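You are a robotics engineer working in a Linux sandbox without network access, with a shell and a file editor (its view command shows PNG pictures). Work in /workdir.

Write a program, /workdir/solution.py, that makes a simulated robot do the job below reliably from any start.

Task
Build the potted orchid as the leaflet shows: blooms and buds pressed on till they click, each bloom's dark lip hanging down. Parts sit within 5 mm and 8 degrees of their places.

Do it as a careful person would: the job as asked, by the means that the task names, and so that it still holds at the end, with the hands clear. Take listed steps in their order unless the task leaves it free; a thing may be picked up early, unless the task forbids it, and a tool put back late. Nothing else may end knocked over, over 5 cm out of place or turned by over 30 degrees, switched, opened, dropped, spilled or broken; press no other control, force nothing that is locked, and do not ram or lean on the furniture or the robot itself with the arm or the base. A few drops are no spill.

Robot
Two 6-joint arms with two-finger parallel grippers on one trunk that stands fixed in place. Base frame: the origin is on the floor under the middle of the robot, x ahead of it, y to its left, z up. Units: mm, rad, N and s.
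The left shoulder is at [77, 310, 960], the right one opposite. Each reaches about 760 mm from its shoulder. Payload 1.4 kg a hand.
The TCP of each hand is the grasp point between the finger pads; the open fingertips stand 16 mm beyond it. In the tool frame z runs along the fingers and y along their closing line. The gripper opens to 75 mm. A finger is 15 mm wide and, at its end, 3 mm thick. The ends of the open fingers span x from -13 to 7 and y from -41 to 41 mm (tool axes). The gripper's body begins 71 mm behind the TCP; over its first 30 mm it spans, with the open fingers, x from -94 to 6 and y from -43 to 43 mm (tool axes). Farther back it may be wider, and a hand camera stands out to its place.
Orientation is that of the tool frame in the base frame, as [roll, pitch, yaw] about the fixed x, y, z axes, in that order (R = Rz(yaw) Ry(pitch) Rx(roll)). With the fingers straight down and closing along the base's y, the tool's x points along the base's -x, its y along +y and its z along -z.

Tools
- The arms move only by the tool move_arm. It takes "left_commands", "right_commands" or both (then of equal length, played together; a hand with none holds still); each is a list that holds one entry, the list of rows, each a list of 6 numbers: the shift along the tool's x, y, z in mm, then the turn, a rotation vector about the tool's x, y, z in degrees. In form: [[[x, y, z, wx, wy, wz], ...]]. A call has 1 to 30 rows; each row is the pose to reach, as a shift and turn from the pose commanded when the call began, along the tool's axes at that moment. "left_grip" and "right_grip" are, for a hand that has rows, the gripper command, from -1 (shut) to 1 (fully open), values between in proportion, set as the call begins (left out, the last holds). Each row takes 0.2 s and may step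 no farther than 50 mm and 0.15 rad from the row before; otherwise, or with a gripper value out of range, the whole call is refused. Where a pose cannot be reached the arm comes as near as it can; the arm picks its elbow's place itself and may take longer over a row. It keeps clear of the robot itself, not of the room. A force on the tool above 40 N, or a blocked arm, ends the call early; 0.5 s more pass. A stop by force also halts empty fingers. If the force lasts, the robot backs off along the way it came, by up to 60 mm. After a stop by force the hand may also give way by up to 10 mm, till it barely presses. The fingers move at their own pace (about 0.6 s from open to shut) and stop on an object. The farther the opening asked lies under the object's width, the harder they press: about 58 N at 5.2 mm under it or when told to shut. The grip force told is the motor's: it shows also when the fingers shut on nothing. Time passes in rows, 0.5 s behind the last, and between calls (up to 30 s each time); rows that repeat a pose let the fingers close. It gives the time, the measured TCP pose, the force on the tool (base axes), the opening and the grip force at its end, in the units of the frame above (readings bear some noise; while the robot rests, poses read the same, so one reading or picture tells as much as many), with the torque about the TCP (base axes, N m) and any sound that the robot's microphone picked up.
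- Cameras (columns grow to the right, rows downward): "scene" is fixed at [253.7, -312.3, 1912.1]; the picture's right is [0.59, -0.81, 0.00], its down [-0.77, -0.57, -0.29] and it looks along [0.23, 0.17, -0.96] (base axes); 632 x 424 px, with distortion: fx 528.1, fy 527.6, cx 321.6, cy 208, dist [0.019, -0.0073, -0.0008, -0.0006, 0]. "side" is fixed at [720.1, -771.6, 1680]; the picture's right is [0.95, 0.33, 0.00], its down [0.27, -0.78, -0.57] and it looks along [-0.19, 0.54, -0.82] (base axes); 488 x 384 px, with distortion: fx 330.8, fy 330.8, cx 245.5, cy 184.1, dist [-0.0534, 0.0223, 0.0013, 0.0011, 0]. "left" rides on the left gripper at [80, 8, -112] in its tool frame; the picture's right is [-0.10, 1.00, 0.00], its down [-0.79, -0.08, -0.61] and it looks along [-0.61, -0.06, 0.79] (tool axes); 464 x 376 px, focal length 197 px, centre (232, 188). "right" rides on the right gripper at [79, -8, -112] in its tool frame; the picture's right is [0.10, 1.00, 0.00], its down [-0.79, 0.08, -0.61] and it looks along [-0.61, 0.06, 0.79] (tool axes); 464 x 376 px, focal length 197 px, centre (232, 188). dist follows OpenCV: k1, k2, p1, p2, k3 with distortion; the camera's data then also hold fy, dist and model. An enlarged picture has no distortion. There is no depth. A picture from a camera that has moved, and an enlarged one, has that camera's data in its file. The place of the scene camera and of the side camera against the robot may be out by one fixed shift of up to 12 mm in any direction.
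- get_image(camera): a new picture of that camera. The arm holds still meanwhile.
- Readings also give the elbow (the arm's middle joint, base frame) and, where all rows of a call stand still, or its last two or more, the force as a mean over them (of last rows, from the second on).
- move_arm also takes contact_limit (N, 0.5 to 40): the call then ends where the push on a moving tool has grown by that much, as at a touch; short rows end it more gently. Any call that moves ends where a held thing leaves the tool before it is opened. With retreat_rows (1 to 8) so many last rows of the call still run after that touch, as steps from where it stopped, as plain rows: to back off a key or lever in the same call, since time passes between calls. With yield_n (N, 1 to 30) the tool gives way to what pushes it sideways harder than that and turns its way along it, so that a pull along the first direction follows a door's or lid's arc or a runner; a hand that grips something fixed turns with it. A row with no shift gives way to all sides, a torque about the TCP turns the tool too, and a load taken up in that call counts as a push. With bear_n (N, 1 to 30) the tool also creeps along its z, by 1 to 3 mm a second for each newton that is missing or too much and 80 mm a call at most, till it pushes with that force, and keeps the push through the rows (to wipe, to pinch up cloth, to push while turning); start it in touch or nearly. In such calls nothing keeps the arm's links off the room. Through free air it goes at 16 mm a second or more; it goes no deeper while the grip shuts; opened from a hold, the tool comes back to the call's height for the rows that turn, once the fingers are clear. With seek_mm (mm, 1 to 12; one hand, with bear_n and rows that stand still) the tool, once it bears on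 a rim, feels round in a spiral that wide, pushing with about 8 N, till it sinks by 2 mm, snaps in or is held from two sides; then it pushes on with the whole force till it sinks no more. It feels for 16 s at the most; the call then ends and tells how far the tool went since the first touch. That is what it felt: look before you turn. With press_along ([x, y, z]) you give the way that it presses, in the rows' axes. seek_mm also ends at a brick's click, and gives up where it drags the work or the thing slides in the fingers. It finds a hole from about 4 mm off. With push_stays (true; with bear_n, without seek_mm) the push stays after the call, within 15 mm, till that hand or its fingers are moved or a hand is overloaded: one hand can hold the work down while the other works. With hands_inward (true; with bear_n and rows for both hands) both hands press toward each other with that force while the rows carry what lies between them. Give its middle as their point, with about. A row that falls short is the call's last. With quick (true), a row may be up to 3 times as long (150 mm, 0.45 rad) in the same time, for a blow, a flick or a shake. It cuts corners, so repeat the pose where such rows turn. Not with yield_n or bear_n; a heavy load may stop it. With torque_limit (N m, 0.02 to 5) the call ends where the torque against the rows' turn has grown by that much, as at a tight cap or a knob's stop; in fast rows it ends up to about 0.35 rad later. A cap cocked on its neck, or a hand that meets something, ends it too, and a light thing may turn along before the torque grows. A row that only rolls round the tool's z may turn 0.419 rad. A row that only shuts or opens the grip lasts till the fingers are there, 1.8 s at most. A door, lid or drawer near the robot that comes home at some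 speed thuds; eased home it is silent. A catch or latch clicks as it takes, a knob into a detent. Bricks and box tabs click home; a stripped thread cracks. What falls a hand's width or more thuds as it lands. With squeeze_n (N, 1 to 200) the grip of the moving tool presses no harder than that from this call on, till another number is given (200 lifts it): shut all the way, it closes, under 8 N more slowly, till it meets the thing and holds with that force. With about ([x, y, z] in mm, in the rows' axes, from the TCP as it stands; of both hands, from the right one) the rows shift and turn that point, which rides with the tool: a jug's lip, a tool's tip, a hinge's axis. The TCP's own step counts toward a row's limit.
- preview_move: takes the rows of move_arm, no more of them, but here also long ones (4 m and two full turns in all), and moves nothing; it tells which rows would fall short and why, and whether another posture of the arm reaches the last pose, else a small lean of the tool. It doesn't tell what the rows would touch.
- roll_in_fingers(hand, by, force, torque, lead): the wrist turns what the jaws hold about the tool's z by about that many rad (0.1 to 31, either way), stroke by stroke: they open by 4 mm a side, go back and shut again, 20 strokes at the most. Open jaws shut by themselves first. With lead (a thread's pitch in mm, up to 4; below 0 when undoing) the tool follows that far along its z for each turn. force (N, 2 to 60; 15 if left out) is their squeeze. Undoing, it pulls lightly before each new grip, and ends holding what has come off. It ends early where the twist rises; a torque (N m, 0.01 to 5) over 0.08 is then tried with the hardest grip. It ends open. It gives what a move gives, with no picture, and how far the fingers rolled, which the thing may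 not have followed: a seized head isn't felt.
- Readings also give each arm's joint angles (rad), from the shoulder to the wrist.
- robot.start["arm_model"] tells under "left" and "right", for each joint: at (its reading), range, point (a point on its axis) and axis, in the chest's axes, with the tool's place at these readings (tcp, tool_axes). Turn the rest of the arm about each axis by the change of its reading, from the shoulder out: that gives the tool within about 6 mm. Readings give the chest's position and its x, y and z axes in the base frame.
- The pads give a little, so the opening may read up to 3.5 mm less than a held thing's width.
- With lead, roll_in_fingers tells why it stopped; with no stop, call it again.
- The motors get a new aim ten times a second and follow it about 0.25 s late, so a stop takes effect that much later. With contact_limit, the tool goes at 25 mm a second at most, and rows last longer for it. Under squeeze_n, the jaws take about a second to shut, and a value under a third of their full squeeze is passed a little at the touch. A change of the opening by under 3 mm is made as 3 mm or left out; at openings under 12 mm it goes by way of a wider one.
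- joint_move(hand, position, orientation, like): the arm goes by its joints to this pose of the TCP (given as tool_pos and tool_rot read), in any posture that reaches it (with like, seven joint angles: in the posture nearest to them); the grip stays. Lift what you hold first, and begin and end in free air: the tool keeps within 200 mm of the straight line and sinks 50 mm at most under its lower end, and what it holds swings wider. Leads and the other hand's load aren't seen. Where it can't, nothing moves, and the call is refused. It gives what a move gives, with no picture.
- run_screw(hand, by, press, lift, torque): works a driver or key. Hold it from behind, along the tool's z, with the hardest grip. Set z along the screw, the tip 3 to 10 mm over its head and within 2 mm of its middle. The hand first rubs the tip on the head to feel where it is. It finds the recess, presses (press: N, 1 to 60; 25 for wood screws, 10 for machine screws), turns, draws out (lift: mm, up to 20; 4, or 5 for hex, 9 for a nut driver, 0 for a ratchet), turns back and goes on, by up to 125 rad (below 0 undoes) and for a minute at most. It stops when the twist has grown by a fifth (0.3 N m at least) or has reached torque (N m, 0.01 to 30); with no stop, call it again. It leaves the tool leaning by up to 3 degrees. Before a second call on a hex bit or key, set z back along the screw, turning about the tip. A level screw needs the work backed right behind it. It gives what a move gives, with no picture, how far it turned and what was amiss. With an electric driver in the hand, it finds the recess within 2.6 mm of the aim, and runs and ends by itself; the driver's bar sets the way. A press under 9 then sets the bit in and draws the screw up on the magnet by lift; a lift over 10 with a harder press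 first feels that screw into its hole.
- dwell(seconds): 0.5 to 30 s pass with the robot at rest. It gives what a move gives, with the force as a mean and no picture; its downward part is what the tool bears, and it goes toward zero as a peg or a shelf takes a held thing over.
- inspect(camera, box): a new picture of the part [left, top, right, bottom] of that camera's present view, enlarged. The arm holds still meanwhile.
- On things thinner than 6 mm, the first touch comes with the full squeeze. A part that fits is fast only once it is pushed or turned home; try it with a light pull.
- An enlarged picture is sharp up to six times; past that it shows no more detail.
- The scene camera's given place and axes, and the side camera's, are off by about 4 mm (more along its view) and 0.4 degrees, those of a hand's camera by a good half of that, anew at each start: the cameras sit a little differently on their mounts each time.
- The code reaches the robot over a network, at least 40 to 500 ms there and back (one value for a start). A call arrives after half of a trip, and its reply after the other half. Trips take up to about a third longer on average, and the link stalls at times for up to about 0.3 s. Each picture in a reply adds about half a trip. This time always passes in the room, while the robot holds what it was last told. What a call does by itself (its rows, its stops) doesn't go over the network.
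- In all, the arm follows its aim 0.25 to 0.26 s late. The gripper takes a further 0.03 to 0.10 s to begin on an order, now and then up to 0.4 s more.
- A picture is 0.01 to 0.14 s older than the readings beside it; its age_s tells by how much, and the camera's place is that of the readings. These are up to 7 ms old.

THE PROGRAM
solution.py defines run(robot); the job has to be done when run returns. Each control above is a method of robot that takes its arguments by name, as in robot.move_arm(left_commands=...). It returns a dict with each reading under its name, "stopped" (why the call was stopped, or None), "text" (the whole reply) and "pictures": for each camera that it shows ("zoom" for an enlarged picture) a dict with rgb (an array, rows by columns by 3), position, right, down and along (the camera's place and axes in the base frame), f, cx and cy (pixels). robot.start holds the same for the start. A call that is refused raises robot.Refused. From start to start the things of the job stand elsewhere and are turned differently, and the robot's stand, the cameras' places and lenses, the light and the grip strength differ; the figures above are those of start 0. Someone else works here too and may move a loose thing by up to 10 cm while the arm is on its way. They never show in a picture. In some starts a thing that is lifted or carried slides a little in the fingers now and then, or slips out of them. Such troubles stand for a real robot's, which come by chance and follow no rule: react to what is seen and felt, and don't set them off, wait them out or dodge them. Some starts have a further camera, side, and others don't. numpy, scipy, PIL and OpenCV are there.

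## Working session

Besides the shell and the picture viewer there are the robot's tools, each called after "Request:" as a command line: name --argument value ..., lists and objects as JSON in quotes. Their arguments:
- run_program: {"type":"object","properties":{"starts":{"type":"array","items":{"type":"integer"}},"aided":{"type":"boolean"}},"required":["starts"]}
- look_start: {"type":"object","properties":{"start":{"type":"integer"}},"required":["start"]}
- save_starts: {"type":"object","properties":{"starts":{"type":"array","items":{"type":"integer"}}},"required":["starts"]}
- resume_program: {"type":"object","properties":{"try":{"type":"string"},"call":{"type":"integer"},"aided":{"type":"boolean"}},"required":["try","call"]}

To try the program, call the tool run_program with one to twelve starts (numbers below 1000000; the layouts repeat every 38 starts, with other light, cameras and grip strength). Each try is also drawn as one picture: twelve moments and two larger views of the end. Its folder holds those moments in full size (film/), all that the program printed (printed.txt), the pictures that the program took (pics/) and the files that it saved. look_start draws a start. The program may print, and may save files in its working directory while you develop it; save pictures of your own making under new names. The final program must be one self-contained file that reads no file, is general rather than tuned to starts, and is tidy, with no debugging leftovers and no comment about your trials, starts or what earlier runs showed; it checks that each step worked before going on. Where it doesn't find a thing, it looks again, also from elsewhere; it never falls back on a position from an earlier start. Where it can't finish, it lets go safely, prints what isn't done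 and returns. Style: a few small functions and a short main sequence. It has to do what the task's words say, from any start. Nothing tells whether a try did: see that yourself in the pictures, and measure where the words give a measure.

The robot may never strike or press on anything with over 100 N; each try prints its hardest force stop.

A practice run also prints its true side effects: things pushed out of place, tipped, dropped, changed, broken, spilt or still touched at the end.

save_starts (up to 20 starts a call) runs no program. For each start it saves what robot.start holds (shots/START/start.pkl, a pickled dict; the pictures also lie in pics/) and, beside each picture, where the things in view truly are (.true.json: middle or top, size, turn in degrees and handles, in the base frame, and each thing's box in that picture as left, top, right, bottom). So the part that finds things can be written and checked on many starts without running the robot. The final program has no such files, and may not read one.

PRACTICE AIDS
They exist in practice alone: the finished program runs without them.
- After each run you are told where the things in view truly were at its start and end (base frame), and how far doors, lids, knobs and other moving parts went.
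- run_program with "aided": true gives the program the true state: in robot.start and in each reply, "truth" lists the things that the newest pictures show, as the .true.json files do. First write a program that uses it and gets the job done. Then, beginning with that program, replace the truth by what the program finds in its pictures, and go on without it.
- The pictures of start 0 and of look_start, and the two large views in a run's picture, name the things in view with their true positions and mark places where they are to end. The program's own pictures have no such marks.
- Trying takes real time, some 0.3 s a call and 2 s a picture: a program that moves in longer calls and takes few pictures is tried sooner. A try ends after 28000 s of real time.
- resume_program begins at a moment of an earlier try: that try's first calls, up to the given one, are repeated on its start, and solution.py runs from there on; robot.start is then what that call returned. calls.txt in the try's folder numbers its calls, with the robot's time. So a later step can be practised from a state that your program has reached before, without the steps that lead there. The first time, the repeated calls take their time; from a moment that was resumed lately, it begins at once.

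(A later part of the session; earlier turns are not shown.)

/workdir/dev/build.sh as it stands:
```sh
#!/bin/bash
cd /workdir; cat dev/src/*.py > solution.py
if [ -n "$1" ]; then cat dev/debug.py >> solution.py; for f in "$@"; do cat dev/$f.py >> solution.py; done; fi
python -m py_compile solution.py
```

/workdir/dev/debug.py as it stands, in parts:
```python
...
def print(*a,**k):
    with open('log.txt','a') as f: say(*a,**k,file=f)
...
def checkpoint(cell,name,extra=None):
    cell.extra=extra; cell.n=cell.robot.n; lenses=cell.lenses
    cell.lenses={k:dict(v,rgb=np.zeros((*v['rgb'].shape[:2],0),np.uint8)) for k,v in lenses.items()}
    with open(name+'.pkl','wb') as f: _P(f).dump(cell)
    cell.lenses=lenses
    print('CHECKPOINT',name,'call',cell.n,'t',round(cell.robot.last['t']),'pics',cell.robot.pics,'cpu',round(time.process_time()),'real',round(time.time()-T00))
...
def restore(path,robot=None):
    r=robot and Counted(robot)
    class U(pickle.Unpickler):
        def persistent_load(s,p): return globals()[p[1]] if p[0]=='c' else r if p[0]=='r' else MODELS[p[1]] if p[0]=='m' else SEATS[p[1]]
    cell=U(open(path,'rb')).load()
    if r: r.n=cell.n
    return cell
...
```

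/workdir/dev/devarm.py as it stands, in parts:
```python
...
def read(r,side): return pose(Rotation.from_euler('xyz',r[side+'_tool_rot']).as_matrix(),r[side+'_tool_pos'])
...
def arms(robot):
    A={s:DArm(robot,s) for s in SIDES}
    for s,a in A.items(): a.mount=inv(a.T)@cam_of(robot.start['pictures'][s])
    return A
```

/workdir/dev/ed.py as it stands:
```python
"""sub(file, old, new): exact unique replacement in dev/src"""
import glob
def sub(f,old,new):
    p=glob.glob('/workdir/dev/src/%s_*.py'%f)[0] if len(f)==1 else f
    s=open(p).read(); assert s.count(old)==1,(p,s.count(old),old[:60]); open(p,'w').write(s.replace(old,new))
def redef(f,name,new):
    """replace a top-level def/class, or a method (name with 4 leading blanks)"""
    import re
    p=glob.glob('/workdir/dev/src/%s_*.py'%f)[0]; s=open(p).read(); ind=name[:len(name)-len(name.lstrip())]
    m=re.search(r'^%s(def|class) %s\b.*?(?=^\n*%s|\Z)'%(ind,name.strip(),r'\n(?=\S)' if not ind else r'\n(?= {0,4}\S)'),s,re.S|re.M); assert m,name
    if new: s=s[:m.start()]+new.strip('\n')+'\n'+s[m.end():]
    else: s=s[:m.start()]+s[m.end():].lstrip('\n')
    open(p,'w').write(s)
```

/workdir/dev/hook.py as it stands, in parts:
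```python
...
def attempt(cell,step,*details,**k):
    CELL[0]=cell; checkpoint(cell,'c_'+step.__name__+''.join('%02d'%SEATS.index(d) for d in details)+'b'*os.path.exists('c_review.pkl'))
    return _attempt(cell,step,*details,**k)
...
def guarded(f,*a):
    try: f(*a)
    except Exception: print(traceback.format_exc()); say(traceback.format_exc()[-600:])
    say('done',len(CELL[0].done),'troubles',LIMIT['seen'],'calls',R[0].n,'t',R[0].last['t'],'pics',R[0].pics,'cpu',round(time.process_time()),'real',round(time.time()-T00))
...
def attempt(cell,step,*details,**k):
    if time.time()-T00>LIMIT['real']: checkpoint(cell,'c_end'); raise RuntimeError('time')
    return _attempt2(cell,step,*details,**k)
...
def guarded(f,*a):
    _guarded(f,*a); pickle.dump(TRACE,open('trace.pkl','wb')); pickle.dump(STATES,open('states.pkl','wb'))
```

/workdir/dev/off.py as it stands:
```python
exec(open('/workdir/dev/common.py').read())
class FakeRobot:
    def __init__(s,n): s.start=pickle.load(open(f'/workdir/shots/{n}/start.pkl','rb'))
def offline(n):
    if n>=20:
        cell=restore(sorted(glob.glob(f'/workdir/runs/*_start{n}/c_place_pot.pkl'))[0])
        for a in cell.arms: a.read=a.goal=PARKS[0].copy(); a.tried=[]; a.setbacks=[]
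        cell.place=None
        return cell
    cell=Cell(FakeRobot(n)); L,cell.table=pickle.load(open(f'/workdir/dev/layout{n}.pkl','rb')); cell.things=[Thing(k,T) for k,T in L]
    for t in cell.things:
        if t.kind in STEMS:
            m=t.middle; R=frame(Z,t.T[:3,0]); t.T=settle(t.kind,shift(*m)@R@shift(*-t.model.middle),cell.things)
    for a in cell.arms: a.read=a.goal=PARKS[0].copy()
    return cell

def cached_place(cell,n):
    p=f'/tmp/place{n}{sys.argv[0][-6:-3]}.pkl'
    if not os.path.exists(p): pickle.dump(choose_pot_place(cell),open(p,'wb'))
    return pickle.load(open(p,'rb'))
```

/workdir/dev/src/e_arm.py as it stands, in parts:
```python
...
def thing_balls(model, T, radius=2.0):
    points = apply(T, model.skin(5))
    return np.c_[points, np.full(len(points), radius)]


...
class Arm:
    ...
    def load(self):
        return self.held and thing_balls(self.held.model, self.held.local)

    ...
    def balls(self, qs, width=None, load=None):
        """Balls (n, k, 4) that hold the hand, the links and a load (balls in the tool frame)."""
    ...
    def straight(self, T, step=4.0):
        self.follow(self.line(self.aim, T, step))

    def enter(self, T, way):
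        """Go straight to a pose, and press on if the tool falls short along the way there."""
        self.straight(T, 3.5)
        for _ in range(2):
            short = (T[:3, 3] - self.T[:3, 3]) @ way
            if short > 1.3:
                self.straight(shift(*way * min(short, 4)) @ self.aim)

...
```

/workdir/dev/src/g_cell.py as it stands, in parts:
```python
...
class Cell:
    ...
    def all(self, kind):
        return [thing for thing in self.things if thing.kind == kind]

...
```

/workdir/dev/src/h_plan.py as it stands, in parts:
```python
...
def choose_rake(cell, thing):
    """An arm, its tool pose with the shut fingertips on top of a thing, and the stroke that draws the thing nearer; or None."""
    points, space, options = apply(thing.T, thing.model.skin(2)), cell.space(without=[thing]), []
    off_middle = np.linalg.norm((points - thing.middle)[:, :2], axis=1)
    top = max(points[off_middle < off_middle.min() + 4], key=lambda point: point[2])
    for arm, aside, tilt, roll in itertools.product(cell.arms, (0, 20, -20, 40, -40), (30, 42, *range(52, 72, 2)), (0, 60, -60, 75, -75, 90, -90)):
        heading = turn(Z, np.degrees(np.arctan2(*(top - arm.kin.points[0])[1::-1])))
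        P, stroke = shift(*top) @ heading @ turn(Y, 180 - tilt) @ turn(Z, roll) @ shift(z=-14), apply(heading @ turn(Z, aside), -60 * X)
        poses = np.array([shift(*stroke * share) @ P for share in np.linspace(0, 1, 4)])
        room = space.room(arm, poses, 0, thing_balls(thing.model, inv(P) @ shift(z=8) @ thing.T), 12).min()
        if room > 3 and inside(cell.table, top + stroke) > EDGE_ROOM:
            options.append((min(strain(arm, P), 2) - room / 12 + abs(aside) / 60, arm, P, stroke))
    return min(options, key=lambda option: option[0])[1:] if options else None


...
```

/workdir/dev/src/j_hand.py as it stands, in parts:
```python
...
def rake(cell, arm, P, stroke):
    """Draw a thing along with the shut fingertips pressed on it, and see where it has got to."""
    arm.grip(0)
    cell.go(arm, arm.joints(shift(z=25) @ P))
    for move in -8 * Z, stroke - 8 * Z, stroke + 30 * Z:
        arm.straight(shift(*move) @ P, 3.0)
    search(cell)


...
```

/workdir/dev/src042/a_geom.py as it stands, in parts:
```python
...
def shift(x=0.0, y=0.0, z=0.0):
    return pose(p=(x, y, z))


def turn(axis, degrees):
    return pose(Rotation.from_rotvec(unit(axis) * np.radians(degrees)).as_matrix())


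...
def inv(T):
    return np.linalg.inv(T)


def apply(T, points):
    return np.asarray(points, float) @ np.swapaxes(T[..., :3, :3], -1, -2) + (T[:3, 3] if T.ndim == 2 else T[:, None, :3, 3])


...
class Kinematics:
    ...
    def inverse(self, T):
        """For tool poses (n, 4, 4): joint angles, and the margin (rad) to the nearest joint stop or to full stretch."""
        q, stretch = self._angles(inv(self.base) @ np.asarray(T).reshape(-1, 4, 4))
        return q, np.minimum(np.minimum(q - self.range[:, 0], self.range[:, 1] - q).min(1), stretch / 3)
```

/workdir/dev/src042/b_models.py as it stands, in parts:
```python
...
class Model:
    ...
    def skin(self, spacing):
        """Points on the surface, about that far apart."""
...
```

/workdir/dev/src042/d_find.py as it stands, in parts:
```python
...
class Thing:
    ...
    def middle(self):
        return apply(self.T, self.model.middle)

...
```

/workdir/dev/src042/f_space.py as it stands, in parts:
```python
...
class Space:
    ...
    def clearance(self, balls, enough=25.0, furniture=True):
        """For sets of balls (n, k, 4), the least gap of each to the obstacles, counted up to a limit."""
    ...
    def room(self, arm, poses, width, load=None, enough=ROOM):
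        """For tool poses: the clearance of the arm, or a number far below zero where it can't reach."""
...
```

```bash
cd /workdir; cat dev/src/b_models.py; cat dev/src/a_geom.py | sed -n 60,149p
```

```text
# ---------------------------------------------------------------- the things

TABLE, TABLE_SIZE = 740.0, (680, 1180)

COLOURS = {
    "leaf": lambda r, g, b: (g - np.maximum(r, b)) / (g + 0.05) * 5 - 0.3,
    "stem": lambda r, g, b: np.minimum((g - b) * 6 - 0.3 * (g + 0.05), (g - r) * 5 + 0.7 * (g + 0.05)) / (g + 0.05),
    "soil": lambda r, g, b: np.minimum((g - b) * 4 - 0.4, (g - 0.92 * r) * 16),
    "slot": lambda r, g, b: 1 - (g - b) * 3.5,
    "petal": lambda r, g, b: (np.minimum(r, 1.5 * b) - g - np.maximum(g - b, 0) * 3) / (r + 0.1) * 4 - 0.25,
    "hub": lambda r, g, b: (np.minimum(r, 1.1 * b) - g) / (g + 0.05) * 9 - 0.3,
    "lip": lambda r, g, b: np.minimum(r - 2.6 * g, 3 * (r - 1.3 * b)) / (r + 0.08) * 2.5,
    "lobe": lambda r, g, b: np.minimum(g - 1.9 * b, 3 * (r - g)) / (g + 0.08) * 2.5,
    "column": lambda r, g, b: np.minimum(g - 0.68 * r, b - 0.45 * r) / (r + 0.08) * 5,
    "bud": lambda r, g, b: np.minimum((g - b) * 5 - 0.6 * (g + 0.05), (g - r) * 7 + 0.9 * (g + 0.05)) / (g + 0.05),
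    "wood": lambda r, g, b: np.minimum(r - g, g - b) / (r + 0.1) * 16 - 0.4,
    "finger": lambda r, g, b: 2.2 - (r + g + b) * 1.2,
}


class Model:
    """A rigid thing as convex pieces, each of one colour; those of other colours than COLOURS aren't looked for."""

    def __init__(self, pieces, covers=({}, {})):
        self.vertices = np.concatenate([np.asarray(v, float) for v, _ in pieces])
        ends = np.cumsum([len(v) for v, _ in pieces])
        self.pieces = [(np.arange(e - len(v), e), colour) for e, (v, colour) in zip(ends, pieces)]
        self.colours = list(dict.fromkeys(colour for _, colour in pieces if colour in COLOURS))
        self.covers = covers  # which colours hide which, seen from the side of +z and from that of -z
        self.middle = (self.vertices.min(0) + self.vertices.max(0)) / 2
        self.radius = np.linalg.norm(self.vertices - self.middle, axis=1).max()
        self.skins, self.spacing = {}, 12 if self.radius > 200 else 1.5 if self.radius < 30 else 2.5

    def skin(self, spacing):
        """Points on the surface, about that far apart."""
        if spacing not in self.skins:
            points = []
            for piece, _ in self.pieces:
                corners = self.vertices[piece][ConvexHull(self.vertices[piece], qhull_options="QJ").simplices]
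                n = int(np.linalg.norm(corners - np.roll(corners, 1, 1), axis=2).max() / spacing * 1.5) + 1
                shares = np.array([(i, j, n - i - j) for i in range(n + 1) for j in range(n + 1 - i)]) / n
                points.append((shares @ corners).reshape(-1, 3))
            points = np.concatenate(points)
            self.skins[spacing] = points[np.unique(np.round(points / spacing) @ [1, 1e3, 1e6], return_index=True)[1]]
        return self.skins[spacing]


def box(xs, ys, zs):
    return np.array([(x, y, z) for x in xs for y in ys for z in zs], float)


def ring(centre, axis, radius, n=10):
    T = frame(axis, np.array([0.31, 0.57, 0.76]), centre)
    a = np.arange(n) * 2 * np.pi / n
    return apply(T, np.c_[np.cos(a), np.sin(a), 0 * a] * radius)


def rod(a, b, radius, n=12):
    a, b = np.asarray(a, float), np.asarray(b, float)
    return np.r_[ring(a, b - a, radius, n), ring(b, b - a, radius, n)]


def lathe(heights, radii):
    return np.concatenate([ring((0, 0, z), Z, r, 16) for z, r in zip(heights, radii)])


def slab(length, width, height):
    return Model([(box([-width / 2, width / 2], [-length / 2, length / 2], [0, height]), "wood")])


def pot_walls(low, high, colour=None):
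    return [(apply(turn(Z, a), box([46.5, 50.5], [-50.5, 50.5], [low, high])), colour) for a in range(0, 360, 90)]


def pot_model():
    """Origin under the middle; the spikes' slots lie along y."""
    slots = [(0, 34, 8.78, 4.28), (0, 14, 4.79, 6.76), (28, 0, 4.28, 8.78)]
    pieces = [(box([s * x - a, s * x + a], [s * y - b, s * y + b], [SOIL]), "slot") for x, y, a, b in slots for s in (1, -1)]
    pieces = [(box([-46, 46], [-46, 46], [SOIL - 0.5]), "soil")] + pieces + pot_walls(0, SOIL) + pot_walls(SOIL, RIM, "rim")
    return Model(pieces, ({"soil": ["slot", "rim"], "slot": ["rim"]}, {}))


def blade(x0, length, heights, widths):
    """Points along a leaf's midrib, the normals there, and the half widths."""
    s = np.array([0, .07, .15, .25, .35, .45, .55, .65, .74, .82, .89, .94, .98, 1])
    rib = np.c_[x0 + length * s, 0 * s, np.polyval(heights, s)]
    return rib, np.cross(unit(np.gradient(rib, s, axis=0)), Y), PchipInterpolator([0, .15, .35, .55, .74, .89, .98, 1], widths)(s)


def leaf_model(rib, normal, half):
    """Origin at the foot of the tang; z up the tang, x toward the blade's tip."""
    pieces = [(np.r_[box([-2.5, 2.5], [-7, 7], [2, 36.5]), box([-1.5, 1.5], [-6, 6], [0])], "leaf")]
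    for side in (Y, -Y):
        edge = rib + np.outer(half, side)
        cuts = np.stack([rib + normal, rib - normal, edge + 0.8 * normal, edge], 1)
        pieces += [(np.r_[a, b], "leaf") for a, b in zip(cuts, cuts[1:])]
    return Model(pieces)


def stem_line(foot, length, heading):
    """A spike's stem, from the top of its tang to its tip."""
    a = np.polyval(heading, (np.arange(160) + 0.5) / 160)
    return np.cumsum(np.r_[[[0, foot, 0]], np.c_[np.sin(a), np.cos(a), 0 * a] * length / 160], 0)


def spike_model(stem, pegs):
    """Origin at the foot of the tang; y up the tang, z along the pegs."""
    pieces = [(np.r_[box([-5, 5], [3, stem[0, 1]], [-3, 3]), box([-3.9, 3.9], [0], [-1.9, 1.9])], "stem")]
    rings = [ring(p, d, 3.05) for p, d in zip(stem[::8], np.gradient(stem, axis=0)[::8])]
    pieces += [(np.r_[a, b], "stem") for a, b in zip(rings, rings[1:])]
    for x, y, root in pegs:
        pieces.append((rod([x, y, -2.8], [x, y, COLLAR], 4.78), "stem"))
        pieces.append((lathe([COLLAR, PEG_TIP - 2, PEG_TIP], [1.95, 1.95, 1.3]) + [x, y, 0], "stem"))
        if root:
            pieces.append((rod(stem[root], [x, y, -0.5], 2.1), "stem"))
    return Model(pieces)


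def petal(heading, r0, r1, width, egg, point, z0, z1, bow, cup, roll=0.0, aside=0.0):
    a = np.arange(20) * np.pi / 10
    u = np.r_[(1 - np.cos(a)) / 2, 0.5]
    v = np.r_[np.sin(a) * (1 - egg * np.cos(a) + point * np.cos(a) ** 2), 0]
    height = z0 + (z1 - z0) * u + 4 * bow * u * (1 - u) + cup * v * v + roll * v
    return apply(turn(Z, heading), np.c_[r0 + (r1 - r0) * u, aside + width * v, height])


def bloom_model():
    """Origin at the mouth of the socket; z toward the face, the lip toward -y."""
    pairs = [(petal(13.99, 1.9, 22.49, 12.22, 0.21, 0, 13.51, 15.83, -2.32, 2.67, 0.18, -0.05), "petal"),
             (petal(-48.18, 0.11, 21.95, 7.52, 0.08, -0.26, 9.98, 13.42, 1.56, -0.9, 0.08, 0.05), "petal"),
             (petal(-41.79, 1.02, 6.99, 2.94, 0.13, 0.08, 14.03, 19.54, 0.18, -0.38, 0.34, 0.39), "lobe")]
    pieces = [(v * [side, 1, 1], colour) for v, colour in pairs for side in (1, -1)]
    pieces += [(petal(90, 0.82, 21.92, 7.45, 0.07, -0.26, 10.41, 14.0, 1.33, -0.81), "petal"),
               (petal(-90, 2.25, 13.91, 5.47, -0.05, -0.07, 14.81, 19.82, 1.49, -1.06), "lip"),
               (lathe([14.05, 14.6, 15.6, 16.7, 17.7, 18.3], [0.57, 1.56, 2.13, 2.13, 1.56, 0.57]) + 0.94 * Y, "column"),
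               (lathe([0, 10], [5, 5]), "hub"), (lathe([11.5, 14.5], [21, 21]), None)]
    return Model(pieces, ({"petal": ["lip", "lobe", "column"], "lip": ["lobe", "column"], "lobe": ["column"], "hub": ["petal"]},
                          dict.fromkeys(["lip", "lobe", "column", "hub"], ["petal"])))


def bud_model():
    """Origin at the mouth of the socket; z toward the tip."""
    heights = 10.3 + 16.7 * np.array([0, .08, .2, .35, .5, .65, .8, .92, 1])
    return Model([(lathe([0, 11.3], [5, 5]), "bud"), (lathe(heights, [5.19, 5, 7.32, 7.7, 7.55, 7, 5.11, 2.13, 0.1]), "bud")])


def leaflet_model():
    """An A3 board on a prop. Origin at the middle of its foot; it leans toward +x."""
    return Model([(np.r_[box([0, 200], [-210, 210], [0]), box([150], [-210, 210], [257])], None)])


FINGER = np.array([  # z, x from, x to, inner face, thickness at the edge, thickness at the rib
    (16, -2.27, 4.33, -0.06, 0.01, 0.25), (14.5, -4.79, 6.62, -0.02, 1.63, 2.86), (0, -17.73, 6.36, 0.02, 3.3, 5.61),
    (-12, -28.42, 6.53, 0.76, 3.58, 6.93), (-28, -42.91, 6.66, 0.91, 8.04, 13.38), (-42, -62.45, 6.68, 1.81, 10.33, 18.33),
    (-52, -88.5, 6.87, 2.32, 10.16, 21.45), (-58, -94, 7, 2, 12, 29), (-71, -94, 7, 2, 12, 29)])
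PALM = Model([(box([-94, 10], [-52, 52], [-110, -66]), None)])


def gripper_model(width):
    """The fingers at that opening and the body, in the tool frame."""
    pieces = [(PALM.vertices, None)]
    for side in (1, -1):
        cuts = [np.array([(b, y, z), (a, y, z), (a, y + edge, z), (max(a, b - 6), y + rib, z), (b, y + rib, z)])
                for z, a, b, y, edge, rib in FINGER]
        pieces += [((np.r_[a, b] + Y * width / 2) * [1, side, 1], "finger" if b[0, 2] > -45 else None) for a, b in zip(cuts, cuts[1:])]
    return Model(pieces)


SOIL, RIM, COLLAR, PEG_TIP = 75.0, 79.0, 4.2, 13.0
STEMS = {"tall spike": stem_line(42.98, 277.25, [-1.851, 2.127, -2.308, 0.076]),
         "short spike": stem_line(42.51, 244.48, [1.804, -2.034, 2.244, -0.04])}
PEGS = {"tall spike": [(-38.56, 114.23, 45), (-17.52, 163.92, 62), (-71.62, 157.88, 81), (-68.49, 211.59, 98),
                       (-114.44, 184.11, 115), (-138.1, 233.82, 133), (-177.3, 207.05, 0)],
        "short spike": [(42.12, 109.62, 50), (25.03, 160.72, 70), (77.72, 148.42, 90), (83.5, 201.95, 110),
                        (123.19, 165.83, 130), (160.46, 183.96, 0)]}
BLADES = {"long leaf": blade(-1.89, 116.35, [22.94, -101.31, 79.59, 36.9], [4.52, 11.04, 17.4, 19.87, 18.06, 12.53, 5.49, 1.36]),
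          "short leaf": blade(-1.47, 76.44, [25.09, -105.57, 82.04, 35.29], [3.58, 10.09, 15.08, 16.95, 15.32, 10.43, 4.05, 0.2])}
MODELS = {
    "pot": pot_model(), "walls": Model(pot_walls(0, RIM)), "bloom": bloom_model(), "bud": bud_model(), "leaflet": leaflet_model(),
    **{name: leaf_model(*BLADES[name]) for name in BLADES},
    "rack": slab(246, 70, 28), "board": slab(259, 103, 8), "pad": slab(223, 138, 11),
    **{name: spike_model(STEMS[name], PEGS[name]) for name in STEMS}}

def untwist(v):
    return pose(Rotation.from_rotvec(v[3:]).as_matrix(), v[:3])


def adjoint(T):
    """The matrix that turns a small twist in the frame T into the same motion in the frame that T is given in."""
    A = np.kron(np.eye(2), T[:3, :3])
    A[:3, 3:] = np.cross(np.eye(3), T[:3, 3]) @ T[:3, :3]
    return A


def gap(A, B):
    """Distance (mm) and angle (degrees) between two poses."""
    d = twist(inv(A) @ B)
    return np.linalg.norm(d[:3]), np.degrees(np.linalg.norm(d[3:]))


def angle(a, b):
    return np.degrees(np.arccos(np.clip(unit(a) @ unit(b), -1, 1)))


def wrap(a):
    return (a + np.pi) % (2 * np.pi) - np.pi


class Kinematics:
    """One arm: a turntable, three parallel joints and a wrist whose last two axes meet."""

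    JOINTS = [0, 1, 3, 4, 5, 6]

    def __init__(self, start, side):
        model, chest = start["arm_model"][side], np.array(start["chest position"])
        self.at = np.array(model["at"])[self.JOINTS]
        self.range = np.array(model["range"])[self.JOINTS]
        self.points = np.array(model["point"])[self.JOINTS] + chest
        self.axes = unit(np.array(model["axis"])[self.JOINTS])
        tool_axes = Rotation.from_matrix(np.array(model["tool_axes"]).T).as_matrix()
        self.tool = pose(tool_axes, np.array(model["tcp"]) + chest)
        p, a = self.points, self.axes
        wrist = p[4] + a[4] * ((p[5] - p[4]) @ a[4])
        self.wrist_in_tool = apply(inv(self.tool), wrist)
        ahead = np.cross(a[1], Z)
        plane = [complex((v - p[0]) @ ahead, v[2]) for v in (p[1], p[2], p[3], wrist)]
        self.shoulder, self.links = plane[0], np.diff(plane)
        self.base, self.offset = np.eye(4), np.zeros(6)
        self.offset = self.at - self._angles(self.tool[None])[0][0]

    def chain(self, q):
        """For joint angles (n, 6): the tool poses, and each joint's point and axis."""
        q = np.atleast_2d(q)
        T = np.tile(self.base, (len(q), 1, 1))
        points, axes = [], []
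        for i in range(6):
            points.append(T[:, :3, :3] @ self.points[i] + T[:, :3, 3])
            axes.append(T[:, :3, :3] @ self.axes[i])
            step = np.tile(np.eye(4), (len(q), 1, 1))
            step[:, :3, :3] = Rotation.from_rotvec(np.outer(q[:, i] - self.at[i], self.axes[i])).as_matrix()
            step[:, :3, 3] = self.points[i] - step[:, :3, :3] @ self.points[i]
            T = T @ step
        return T @ self.tool, np.stack(points, 1), np.stack(axes, 1)

    def forward(self, q):
        return self.chain(q)[0][0]

    def _angles(self, T):
        w = T[:, :3, :3] @ self.wrist_in_tool + T[:, :3, 3]
        flat = (w[:, 0] - self.points[0, 0]) + 1j * (w[:, 1] - self.points[0, 1])
        heading = np.angle(flat)
        ahead = np.c_[np.cos(heading), np.sin(heading), 0 * heading]
        left = np.cross(Z, ahead)
        z = T[:, :3, 2]
        pitch = np.arctan2(z[:, 2], np.sum(z * ahead, 1))
        lean = np.arcsin(np.clip(np.sum(z * left, 1), -1, 1))
        up = Z * np.cos(pitch)[:, None] - ahead * np.sin(pitch)[:, None]
        roll = np.arctan2(np.sum(T[:, :3, 1] * up, 1), -np.sum(T[:, :3, 0] * up, 1))
        l1, l2, l3 = np.abs(self.links)
        d = np.abs(flat) + 1j * w[:, 2] - l3 * np.exp(1j * pitch) - self.shoulder
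        cosine = (np.abs(d) ** 2 - l1 ** 2 - l2 ** 2) / (2 * l1 * l2)
        bend = np.arccos(np.clip(cosine, -1, 1))
        upper = np.angle(d) + np.arctan2(l2 * np.sin(bend), l1 + l2 * np.cos(bend))
        a, hand = self.axes, self.tool[:3, 2]
        q = np.c_[heading * np.sign(a[0, 2]), -upper, bend, wrap(upper - bend - pitch),
                  lean * np.sign(np.cross(a[4], hand) @ a[3]), roll * np.sign(a[5] @ hand)]
        return q + self.offset, np.where(np.abs(cosine) < 1, bend - 0.15, -0.15 - (np.abs(cosine) - 1))

    def inverse(self, T):
        """For tool poses (n, 4, 4): joint angles, and the margin (rad) to the nearest joint stop or to full stretch."""
        q, stretch = self._angles(inv(self.base) @ np.asarray(T).reshape(-1, 4, 4))
        return q, np.minimum(np.minimum(q - self.range[:, 0], self.range[:, 1] - q).min(1), stretch / 3)
```

```bash
cd /workdir; export OMP_NUM_THREADS=1 OPENBLAS_NUM_THREADS=1; cat > dev/f30.py <<'E'
exec(open('/workdir/dev/off.py').read())
cell=offline(21); bl=sorted(cell.all('bloom'),key=lambda t:-t.middle[0]); thing=bl[0]
print([(t.kind,t.middle.round()) for t in cell.things if np.linalg.norm(t.middle-thing.middle)<260])
cell.things.remove(bl[1]); cell.things=[t for t in cell.things if not('leaf' in t.kind and t.kind!='leaflet' and t.middle[1]<0)]
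points, space = apply(thing.T, thing.model.skin(2)), cell.space(without=[thing])
off_middle = np.linalg.norm((points - thing.middle)[:, :2], axis=1)
top = max(points[off_middle < off_middle.min() + 4], key=lambda point: point[2]); print(top)
arm=cell.arms[1]
for tilt in range(62,72,2):
  for roll in 45,60,75,90:
    heading = turn(Z, np.degrees(np.arctan2(*(top - arm.kin.points[0])[1::-1])))
    P, stroke = shift(*top) @ heading @ turn(Y, 180 - tilt) @ turn(Z, roll) @ shift(z=-14), apply(heading, -60 * X)
    poses = np.array([shift(*stroke * share) @ P for share in np.linspace(0, 1, 4)])
    print(tilt,roll,arm.kin.inverse(poses)[1],space.clearance(arm.balls(arm.kin.inverse(poses)[0],0),12),space.room(arm, poses, 0, thing_balls(thing.model, inv(P) @ shift(z=8) @ thing.T), 12))
t0=time.time(); w=choose_rake(cell,thing); print(w, time.time()-t0, w and w[0].kin.inverse(w[1])[1])
E
python dev/f30.py
```

```text
[('leaflet', array([920.,  73., 868.])), ('pot', array([682.,  33., 779.])), ('pad', array([ 753., -328.,  745.])), ('bloom', array([669., -91., 750.])), ('bloom', array([760., -93., 750.])), ('short spike', array([ 716., -289.,  759.])), ('long leaf', array([519., -40., 768.]))]
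[759.72 -92.86 758.29]
62 45 [-0.06  0.12  0.2   0.26] [5.65 5.32 5.32 5.32] [-99.     5.32   5.32   5.32]
62 60 [-0.05  0.13  0.21  0.27] [12. 12. 12. 12.] [-99.     6.03   6.03   6.03]
62 75 [0.03 0.15 0.22 0.28] [12. 12. 12. 12.] [-99.     6.04   6.03   6.03]
62 90 [0.06 0.16 0.23 0.29] [4.15 4.62 5.27 8.08] [-3.18  4.62  5.27  6.03]
64 45 [-0.01  0.14  0.22  0.28] [0.02 0.02 0.01 0.01] [-99.     0.02   0.01   0.01]
64 60 [0.03 0.15 0.22 0.28] [12. 12. 12. 12.] [-99.     6.04   6.03   6.03]
64 75 [0.06 0.16 0.23 0.29] [ 9.72 12.   12.   12.  ] [-3.18  6.04  6.04  6.03]
64 90 [0.08 0.18 0.24 0.3 ] [0.93 2.4  3.28 6.82] [-3.18  2.4   3.28  6.04]
66 45 [0.04 0.16 0.23 0.29] [-5.29 -5.29 -5.29 -5.29] [-99.    -5.29  -5.29  -5.29]
66 60 [0.06 0.16 0.23 0.29] [10.2 10.2 10.2 10.2] [-3.18  6.04  6.04  6.03]
66 75 [0.08 0.17 0.24 0.3 ] [ 6.66 11.59 10.66 12.  ] [-3.18  6.04  6.04  6.04]
66 90 [0.09 0.18 0.25 0.3 ] [-2.27  0.17  1.31  5.6 ] [-3.18  0.17  1.31  5.6 ]
68 45 [0.07 0.17 0.24 0.29] [-10.58 -10.58 -10.58 -10.58] [-10.58 -10.58 -10.58 -10.58]
68 60 [0.08 0.18 0.24 0.3 ] [5.14 5.14 5.14 5.14] [-3.18  5.14  5.14  5.14]
68 75 [0.09 0.18 0.25 0.3 ] [ 3.55  9.05  8.81 12.  ] [-3.18  6.04  6.04  6.04]
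68 90 [0.1  0.19 0.25 0.31] [-5.45 -2.06 -0.59  4.44] [-5.45 -2.06 -0.59  4.44]
70 45 [0.09 0.18 0.25 0.3 ] [-15.86 -15.86 -15.86 -15.86] [-15.86 -15.86 -15.86 -15.86]
70 60 [0.09 0.18 0.25 0.3 ] [0.07 0.07 0.07 0.07] [-3.17  0.07  0.07  0.07]
70 75 [0.1  0.19 0.25 0.31] [0.58 6.51 6.97 8.52] [-3.17  6.04  6.04  6.04]
70 90 [0.11 0.19 0.26 0.31] [-7.91 -4.39 -2.41  3.36] [-7.91 -4.39 -2.41  3.36]
None 1.3657894134521484 None
```

```bash
cd /workdir; export OMP_NUM_THREADS=1 OPENBLAS_NUM_THREADS=1; cat > /tmp/e.py <<'E'
exec(open('/workdir/dev/ed.py').read())
sub('h','''        room = space.room(arm, poses, 0, thing_balls(thing.model, inv(P) @ shift(z=8) @ thing.T), 12).min()
''','''        load = thing_balls(thing.model, inv(P) @ shift(z=8) @ thing.T)
        room = min(space.room(arm, poses, 0, enough=12).min(), space.room(arm, poses[1:], 0, load).min() + 6)
''')
sub('j','''    for move in -8 * Z, stroke - 8 * Z, stroke + 30 * Z:
        arm.straight(shift(*move) @ P, 3.0)
''','''    arm.enter(P, -Z)
    for move in -10 * Z, stroke - 8 * Z, stroke + 30 * Z:
        arm.straight(shift(*move) @ P, 3.0)
''')
E
python /tmp/e.py; python dev/f30.py | tail -5
cat > dev/x20.py <<'E'


def go_on(cell):
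    cell.place=pickle.load(open('/tmp/place21f11.pkl','rb'))
    LIMIT['troubles']=5
    attempt(cell,place_pot,tries=4); attempt(cell,clear_away,tries=2); checkpoint(cell,'c_placed')
def run(robot):
    cell=restore('/workdir/runs/042_start21/c_place_pot.pkl',robot)
    guarded(go_on,cell)
E
dev/build.sh states hook x20; ls /tmp/place21f11.pkl; head -3 runs/042_start21/calls.txt; grep CHECKPOINT runs/042_start21/log.txt | head -4
```

```text
70 90 [0.11 0.19 0.26 0.31] [-7.91 -4.39 -2.41  3.36] [-7.91 -4.39 -2.41  3.36]
(<__main__.Arm object at 0x7efd32406710>, array([[ -0.44,   0.2 ,   0.88, 747.45],
       [  0.77,   0.58,   0.26, -96.49],
       [ -0.46,   0.79,  -0.41, 763.99],
       [  0.  ,   0.  ,   0.  ,   1.  ]]), array([-57.53, -17.02,   0.  ])) 2.223034381866455 [0.06]
/tmp/place21f11.pkl
1 4.0 s move_arm
2 8.0 s move_arm
3 8.1 s inspect
CHECKPOINT c_prepare call 0 t 0 pics 0 cpu 1 real 0
CHECKPOINT c_calibrate call 11 t 8 pics 9 cpu 9 real 27
CHECKPOINT c_place_pot call 61 t 155 pics 29 cpu 26 real 139
CHECKPOINT c_make_room call 161 t 272 pics 100 cpu 485 real 1100
```

Request:
resume_program --try "042_start21" --call 61

```text
start 21: the program ran to its end; ended at 1393 s after 442 calls; force stops 0; side effects: none; picture: runs/043_start21/film.png
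truly, at the start (base frame, mm): orchid pot middle [688.0, 39.0, 779.0], turned 117.0 degrees; long orchid leaf middle [525.0, -34.0, 770.0], turned 0.0 degrees; long orchid leaf middle [525.0, 102.0, 770.0], turned 0.0 degrees; short orchid leaf middle [505.0, 34.0, 770.0], turned 0.0 degrees; short orchid leaf middle [412.0, 16.0, 749.0], turned -82.0 degrees; tall flower spike middle [673.0, 299.0, 759.0], turned -41.0 degrees; short flower spike middle [720.0, -284.0, 759.0], turned -127.0 degrees; orchid bloom middle [481.0, 177.0, 757.0], turned -93.0 degrees; orchid bloom middle [555.0, 173.0, 757.0], turned -58.0 degrees; orchid bloom middle [410.0, 236.0, 749.0], turned -174.0 degrees; orchid bloom middle [519.0, 542.0, 749.0], turned 158.0 degrees; orchid bloom middle [422.0, 297.0, 749.0], turned 87.0 degrees; orchid bloom middle [563.0, 321.0, 757.0], turned -138.0 degrees; orchid bud middle [484.0, 471.0, 747.0], turned 82.0 degrees; orchid bloom middle [765.0, -90.0, 749.0], turned -27.0 degrees; orchid bloom middle [493.0, -482.0, 749.0], turned -131.0 degrees
truly, at the end (base frame, mm): orchid pot middle [688.0, 39.0, 779.0], turned 117.0 degrees; long orchid leaf middle [504.0, -256.0, 758.0], turned 86.0 degrees; long orchid leaf middle [522.0, 102.0, 770.0], turned 0.0 degrees; short orchid leaf middle [502.0, 34.0, 770.0], turned 0.0 degrees; short orchid leaf middle [509.0, -365.0, 754.0], turned -165.0 degrees; tall flower spike middle [673.0, 299.0, 759.0], turned -41.0 degrees; short flower spike middle [720.0, -284.0, 759.0], turned -127.0 degrees; orchid bloom middle [482.0, 177.0, 757.0], turned -93.0 degrees; orchid bloom middle [555.0, 173.0, 757.0], turned -58.0 degrees; orchid bloom middle [410.0, 236.0, 749.0], turned -174.0 degrees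; orchid bloom middle [519.0, 542.0, 749.0], turned 158.0 degrees; orchid bloom middle [422.0, 297.0, 749.0], turned 87.0 degrees; orchid bloom middle [563.0, 321.0, 757.0], turned -138.0 degrees; orchid bud middle [484.0, 471.0, 747.0], turned 82.0 degrees; orchid bloom middle [761.0, -92.0, 751.0], turned -50.0 degrees; orchid bloom middle [493.0, -482.0, 749.0], turned -131.0 degrees
done 0 troubles 3 calls 503 t 1392.7 pics 177 cpu 453 real 1263
```

```bash
cd /workdir; cat dev/lg.sh; cut -c1-170 runs/043_start21/log.txt | head -220
```

```text
#!/bin/bash
# compact log: dev/lg.sh RUN_DIR [from-regex]
awk -v pat="${2:-.}" '$0~pat{f=1} f' /workdir/runs/$1/log.txt | sed 's/^ *//' | awk '
/offset/{printf "(%s %s %s) ", $3,$4,$5; next}
/ approach (left|right)/{printf "A "; next}
/wiggle/{f=$4; gsub(/[(),]|np.float64/,"",f); printf "W%s ", (f+0>0?f+0:""); next}
/ enter /{printf "E "; next}
/locate True/{next}
/check_hold|release|watch|-> True|-> T\[|-> S\[|choose_pot|find_stop| grasp |check_seat|-> \[[0-9-]/{next}
/ shut /{printf "shut%s=%s ",$4,$7; next}
/ take /{sub(/tcp in thing/,""); printf "%s ",$0; next}
/CHECKPOINT/{printf "\n# %s call %s t %s real %s", $2,$4,$6,$12; next}
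/build_step #|Traceback|  File|^File|\^\^|~~/{next}
/TXT/{printf "<%s %s %s %s> ",$3,$4,$5,$6; next}
/examine|put_in/{printf "%s %s %s ",$1,$2,$3; next}
{printf "\n%s ", substr($0,1,140)}'; echo
CHECKPOINT c_place_pot call 61 t 155 pics 0 cpu 1 real 80
[61|154] place_pot
 [61|154] clear_away
  [61|154] find_stopover short leaf@[406   9 749] S[ 500. -120.  794.]
   [61|154] -> [1.2,S[ 546. -359.  742.]] cpu 5.3
  [61|154] move_aside short leaf@[406   9 749] S[ 546. -359.  742.]
   [61|154] examine right short leaf@[406   9 749] T[403.  39. 775.]
    [65|172] locate True short leaf 0.94 [-2.8 -2.8 -0.8 -0.8  0.7  0.3]
   [65|172] grasp right short leaf@[404  12 749] 151
    [68|177] approach right  miss [ 0.3 -0.9  0.8] 0.4deg F [-7.4, -7.2, 1.2]
    [69|179] enter right  miss [ 0.9 -0.2 -0.5] 0.2deg F [-7.4, -7.0, 2.3]
    [71|181] shut right 35 N width 12.9
    [71|181] take right short leaf tcp in thing [-3.   2.6 36.8] z [ 0.    0.01 -1.  ] y [-0.   -1.   -0.01] tilt 27
   [71|181] lift right
   [72|183] check_hold right
    [73|183] locate True short leaf 0.91 [-0.1  0.1 -0.2  0.4 -0.5 -0.5]
   [73|183] lay_down right T[ 546. -359.  742.]
    [74|189] check_hold right
     [75|189] locate True short leaf 0.92 [ 0.2  0.2 -0.2  0.4 -0.4  0.2]
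    [78|194] enter right  miss [ 0.6 -0.3  3.8] 1.1deg F [0.6, 0.3, 8.5]
    [78|194] release right
  [80|197] find_stopover bud@[ 428 -132  747] S[ 492. -296.  964.]
   [80|197] -> [6.7,S[501. 315. 753.]] cpu 2.5
  [80|197] move_aside bud@[ 428 -132  747] S[501. 315. 753.]
   [80|197] examine left bud@[ 428 -132  747] T[ 422. -131.  757.]
    [85|220] locate True bud 0.95 [ 0.4  1.9  0.3 -0.1  1.   1.2]
   [85|220] grasp left bud@[ 426 -132  748] 2426
    [89|227] approach left  miss [ 0.1 -0.7  0.1] 0.1deg F [-7.8, 8.4, 3.0]
    [92|231] enter left  miss [ 0.6 -3.3  3.4] 0.6deg F [-9.1, 11.2, 6.1]
    [94|234] shut left 25 N width 26.2
    [94|234] take left bud tcp in thing [12.1  1.2 19. ] z [-0.87 -0.5   0.02] y [-0.01 -0.01 -1.  ] tilt 33
   [94|234] lift left
   [95|236] check_hold left
    [96|236] locate True bud 0.85 [-0.5 -0.7  0.3 -1.5 -0.8  0.1]
   [96|236] lay_down left T[501. 315. 753.]
    [97|242] check_hold left
     [98|242] locate True bud 0.78 [-2.6 -0.2  0.   0.2  0.8  1.1]
    [101|247] enter left  miss [-0.7  0.8  1.9] 0.1deg F [-2.3, 2.0, 7.9]
    [101|247] release left
  [103|251] find_stopover long leaf@[519 -40 768] S[ 522. -158.  794.] [pot@[ 528 -125  780],long leaf@[544 -36 821]]
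   [103|251] -> [2.3,S[ 492. -319.  748.]] cpu 2.8
  [103|251] move_aside long leaf@[519 -40 768] S[ 492. -319.  748.]
   [103|251] examine right long leaf@[519 -40 768] T[453. -40. 784.]
    [107|266] locate True long leaf 0.76 [-0.1  1.4  0.9  0.8  0.1  0.2]
   [107|266] grasp right long leaf@[519 -38 768] 509
    [110|271] approach right  miss [-0.8 -0.  -0.2] 0.2deg F [-5.7, -4.6, 3.0]
    [111|273] enter right  miss [-0.3  0.  -0.2] 0.1deg F [-5.5, -3.1, 3.9]
    [113|275] shut right 35 N width 13.7
    [113|275] take right long leaf tcp in thing [-9.1  0.4 41.9] z [ 0.81  0.   -0.59] y [-0.  1. -0.] tilt 51
   [113|275] lift right
    [114|278] comes_along right rack@[476  -8 754]
     [115|278] -> False cpu 0.1
   [115|278] check_hold right
    [116|278] locate True long leaf 0.75 [-1.3 -0.   1.8 -0.3  5.3  0.3]
   [116|278] lay_down right T[ 492. -319.  748.]
    [117|284] check_hold right
     [118|284] locate True long leaf 0.89 [ 0.9  0.1 -2.3 -0.1 -1.6  0.5]
    [119|287] enter right  miss [-1.1 -0.2 -1.4] 0.5deg F [1.2, -1.2, 3.8]
    [119|287] release right
  [121|291] find_stopover bloom@[669 -91 750] S[ 498. -259.  946.]
   [121|291] -> [1.9,S[485. 233. 748.]] cpu 9.6
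  [121|291] move_aside bloom@[669 -91 750] S[485. 233. 748.]
   [121|291] examine right bloom@[669 -91 750] T[661. -95. 761.]
    [125|321] locate True bloom 0.86 [ 0.3  0.4 -0.1 -0.4  0.1  0.3]
   [125|321] grasp right bloom@[668 -91 750] 4499
    [128|326] approach right  miss [ 0.6 -0.5  0.2] 0.5deg F [-10.9, -4.6, 3.3]
    [129|328] enter right  miss [-0.2 -0.  -0.3] 0.3deg F [-12.0, -4.6, 2.9]
    [131|331] shut right 20 N width 42.2
    [131|331] take right bloom tcp in thing [ 9.1  0.5 22.3] z [-0.81 -0.05 -0.58] y [ 0.06 -1.    0.  ] tilt 55
   [131|331] lift right
   [132|334] check_hold right
    [133|334] locate True bloom 0.56 [ 1.6  0.4  0.1 -0.  -0.   0.2]
   [133|334] lay_down right T[485. 233. 748.]
    [135|346] check_hold right
     [136|346] locate True bloom 0.61 [ 1.   0.1  0.1 -0.   0.1  0.2]
    [139|351] enter right  miss [1.8 3.3 1.9] 0.8deg F [-10.4, -14.3, 5.5]
    [139|351] release right
  [141|356] find_stopover bloom@[760 -93 750] S[ 498. -259.  946.]
   [141|356] -> [inf] cpu 6.1
  [141|356] move_aside bloom@[760 -93 750]
   [141|356] examine right bloom@[760 -93 750]
    [145|383] locate True bloom 0.89 [ 0.3 -3.   1.6 -1.5 -0.6 -8. ]
   [145|383] rake right T[747. -99. 765.]
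    [147|388] shut right 200 N width 0.0
    [151|399] enter right  miss [ 6.7 -0.5  5.1] 1.8deg F [-14.2, -2.8, 6.4]
    [154|409] search
  [165|416] find_stopover bloom@[752 -94 751] S[ 498. -259.  946.]
   [165|416] -> [inf] cpu 7.4
  [165|416] move_aside bloom@[752 -94 751]
   [165|416] examine right bloom@[752 -94 751]
    [171|455] locate True bloom 0.94 [ 0.8  0.   1.5 -3.5 -2.   1.3]
   [171|455] rake right T[ 739. -100.  768.]
    [173|460] shut right 200 N width 0.0
    [177|470] enter right  miss [ 5.3 -0.3  2.5] 1.4deg F [-16.6, -3.0, 4.9]
    [180|480] search
  [191|488] find_stopover bloom@[752 -94 751] S[ 498. -259.  946.]
   [191|488] -> [inf] cpu 7.1
  [191|488] move_aside bloom@[752 -94 751]
   [191|488] examine right bloom@[752 -94 751]
    [197|525] locate True bloom 0.93 [ 0.6  0.   1.3 -3.5 -1.8  1.2]
   [197|525] rake right T[ 739. -100.  768.]
    [199|530] shut right 200 N width 0.0
    [203|541] enter right  miss [4.6 0.3 2.4] 1.4deg F [-15.4, -3.4, 5.6]
    [206|550] search
  [217|558] find_stopover bloom@[752 -94 751] S[ 498. -259.  946.]
   [217|558] -> [inf] cpu 7.3
  [217|558] move_aside bloom@[752 -94 751]
   [217|558] examine right bloom@[752 -94 751]
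    [223|596] locate True bloom 0.94 [ 0.8  0.1  1.5 -3.7 -1.8  1. ]
   [223|596] rake right T[ 739. -100.  768.]
    [225|600] shut right 200 N width 0.0
    [229|611] enter right  miss [ 4.2 -0.3  2.4] 1.5deg F [-16.1, -2.9, 6.9]
    [232|621] search
  [243|628] find_stopover bloom@[753 -94 751] S[ 498. -259.  946.]
   [243|628] -> [inf] cpu 7.0
  [243|628] move_aside bloom@[753 -94 751]
   [243|628] examine right bloom@[753 -94 751]
    [249|666] locate True bloom 0.94 [ 0.5 -0.2  1.4 -3.7 -1.9  1. ]
   [249|666] rake right T[ 740. -100.  768.]
    [251|670] shut right 200 N width 0.0
    [255|681] enter right  miss [ 5.1 -0.1  3. ] 1.2deg F [-15.9, -3.7, 5.9]
    [258|691] search
  [269|699] find_stopover bloom@[750 -93 750] S[ 498. -259.  946.]
   [269|699] -> [inf] cpu 5.8
  [269|699] move_aside bloom@[750 -93 750]
   [269|699] examine right bloom@[750 -93 750]
    [274|734] locate True bloom 0.97 [  8.3   2.7   3.3  11.3 -32.1  -3.4]
   [274|734] rake right T[ 740. -100.  767.]
    [276|738] shut right 200 N width 0.0
    [280|748] enter right  miss [4.7 1.8 3.2] 1.7deg F [-15.9, -4.1, 5.7]
    [283|758] search
  [294|766] find_stopover bloom@[750 -93 750] S[ 498. -259.  946.]
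   [294|766] -> [inf] cpu 6.3
  [294|766] move_aside bloom@[750 -93 750]
   [294|766] examine right bloom@[750 -93 750]
    [300|803] locate True bloom 0.92 [  8.1   3.1   4.   11.6 -32.1  -3.3]
   [300|803] rake right T[ 740. -100.  768.]
    [302|808] shut right 200 N width 0.0
    [306|818] enter right  miss [ 7.3 -0.7  3.6] 1.9deg F [-12.0, -2.6, 4.9]
    [309|828] search
  [320|836] find_stopover bloom@[751 -93 750] S[ 498. -259.  946.]
   [320|836] -> [inf] cpu 6.7
  [320|836] move_aside bloom@[751 -93 750]
   [320|836] examine right bloom@[751 -93 750]
    [326|874] locate True bloom 0.93 [  7.9   3.4   4.   11.6 -32.1  -3.7]
   [326|874] rake right T[ 741. -100.  768.]
    [328|879] shut right 200 N width 0.0
    [332|889] enter right  miss [ 5.7 -1.   3.5] 1.6deg F [-16.2, -3.5, 6.1]
    [335|899] search
  [346|907] find_stopover bloom@[752 -93 750] S[ 498. -259.  946.]
   [346|907] -> [inf] cpu 6.0
  [346|907] move_aside bloom@[752 -93 750]
   [346|907] examine right bloom@[752 -93 750]
    [352|945] locate True bloom 0.93 [  8.1   3.2   4.3  11.4 -32.3  -4.1]
   [352|945] rake right T[ 742. -100.  768.]
    [354|949] shut right 200 N width 0.0
    [358|959] enter right  miss [ 6.9 -1.8  3.7] 1.9deg F [-14.4, -3.0, 5.1]
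    [361|970] search
  [372|977] find_stopover bloom@[752 -93 750] S[ 498. -259.  946.]
   [372|977] -> [inf] cpu 6.6
  [372|977] move_aside bloom@[752 -93 750]
   [372|977] examine right bloom@[752 -93 750]
    [378|1015] locate True bloom 0.92 [  7.4   3.7   4.2  12.6 -31.4  -1.4]
   [378|1015] rake right T[ 741. -100.  768.]
    [380|1020] shut right 200 N width 0.0
    [384|1031] enter right  miss [ 6.5 -1.3  3.6] 1.6deg F [-16.2, -4.7, 5.6]
    [387|1041] search
 [398|1048] drag_pot
  [402|1066] locate False pot 0.00 [ 0.  0.  0. -0. -0.  0.]
  [402|1066] TROUBLE the pot isn't where it was
place_pot: the pot isn't where it was
[402|1066] free_hands
[404|1075] search
[413|1075] place_pot
 [413|1075] clear_away
  [413|1075] find_stopover bloom@[752 -94 750] S[ 498. -259.  946.]
   [413|1075] -> [inf] cpu 6.4
  [413|1075] move_aside bloom@[752 -94 750]
   [413|1075] examine right bloom@[752 -94 750]
    [419|1113] locate True bloom 0.93 [  7.3   3.5   4.1  12.4 -31.5  -2.1]
   [419|1113] rake right T[ 741. -100.  768.]
    [421|1118] shut right 200 N width 0.0
    [425|1129] enter right  miss [ 6.6 -0.8  3.4] 1.5deg F [-15.4, -3.6, 6.0]
    [428|1139] search
  [439|1147] find_stopover bloom@[754 -96 751] S[ 498. -259.  946.]
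   [439|1147] -> [inf] cpu 7.7
  [439|1147] move_aside bloom@[754 -96 751]
   [439|1147] examine right bloom@[754 -96 751]
    [445|1186] locate True bloom 0.94 [-0.1  1.8  1.6  3.7  1.1 -0.6]
 [445|1186] drag_pot
  [451|1211] locate False pot 0.00 [ 0. -0.  0. -0.  0.  0.]
  [451|1211] TROUBLE the pot isn't where it was
place_pot: the pot isn't where it was
[451|1211] free_hands
[453|1220] search
[462|1220] place_pot
 [462|1220] clear_away
  [462|1220] find_stopover bloom@[754 -96 751] S[ 498. -259.  946.]
   [462|1220] -> [inf] cpu 8.0
  [462|1220] move_aside bloom@[754 -96 751]
   [462|1220] examine right bloom@[754 -96 751]
    [468|1260] locate True bloom 0.93 [-0.   1.8  1.5  3.7  1.1 -0.6]
 [468|1260] drag_pot
  [474|1286] locate False pot 0.00 [-0. -0. -0. -0. -0. -0.]
  [474|1286] TROUBLE the pot isn't where it was
place_pot: the pot isn't where it was
[474|1286] free_hands
[476|1295] search
[485|1295] place_pot
 [485|1295] clear_away
  [485|1295] find_stopover bloom@[754 -96 751] S[ 498. -259.  946.]
   [485|1295] -> [inf] cpu 8.0
  [485|1295] move_aside bloom@[754 -96 751]
   [485|1295] examine right bloom@[754 -96 751]
    [491|1335] locate True bloom 0.95 [-0.2  1.8  1.5  3.6  1.  -0.6]
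 [491|1335] drag_pot
  [497|1360] locate False pot 0.00 [ 0.  0. -0. -0. -0. -0.]
  [497|1360] TROUBLE the pot isn't where it was
place_pot: the pot isn't where it was
CHECKPOINT c_clear_away call 497 t 1361 pics 175 cpu 426 real 1219
```

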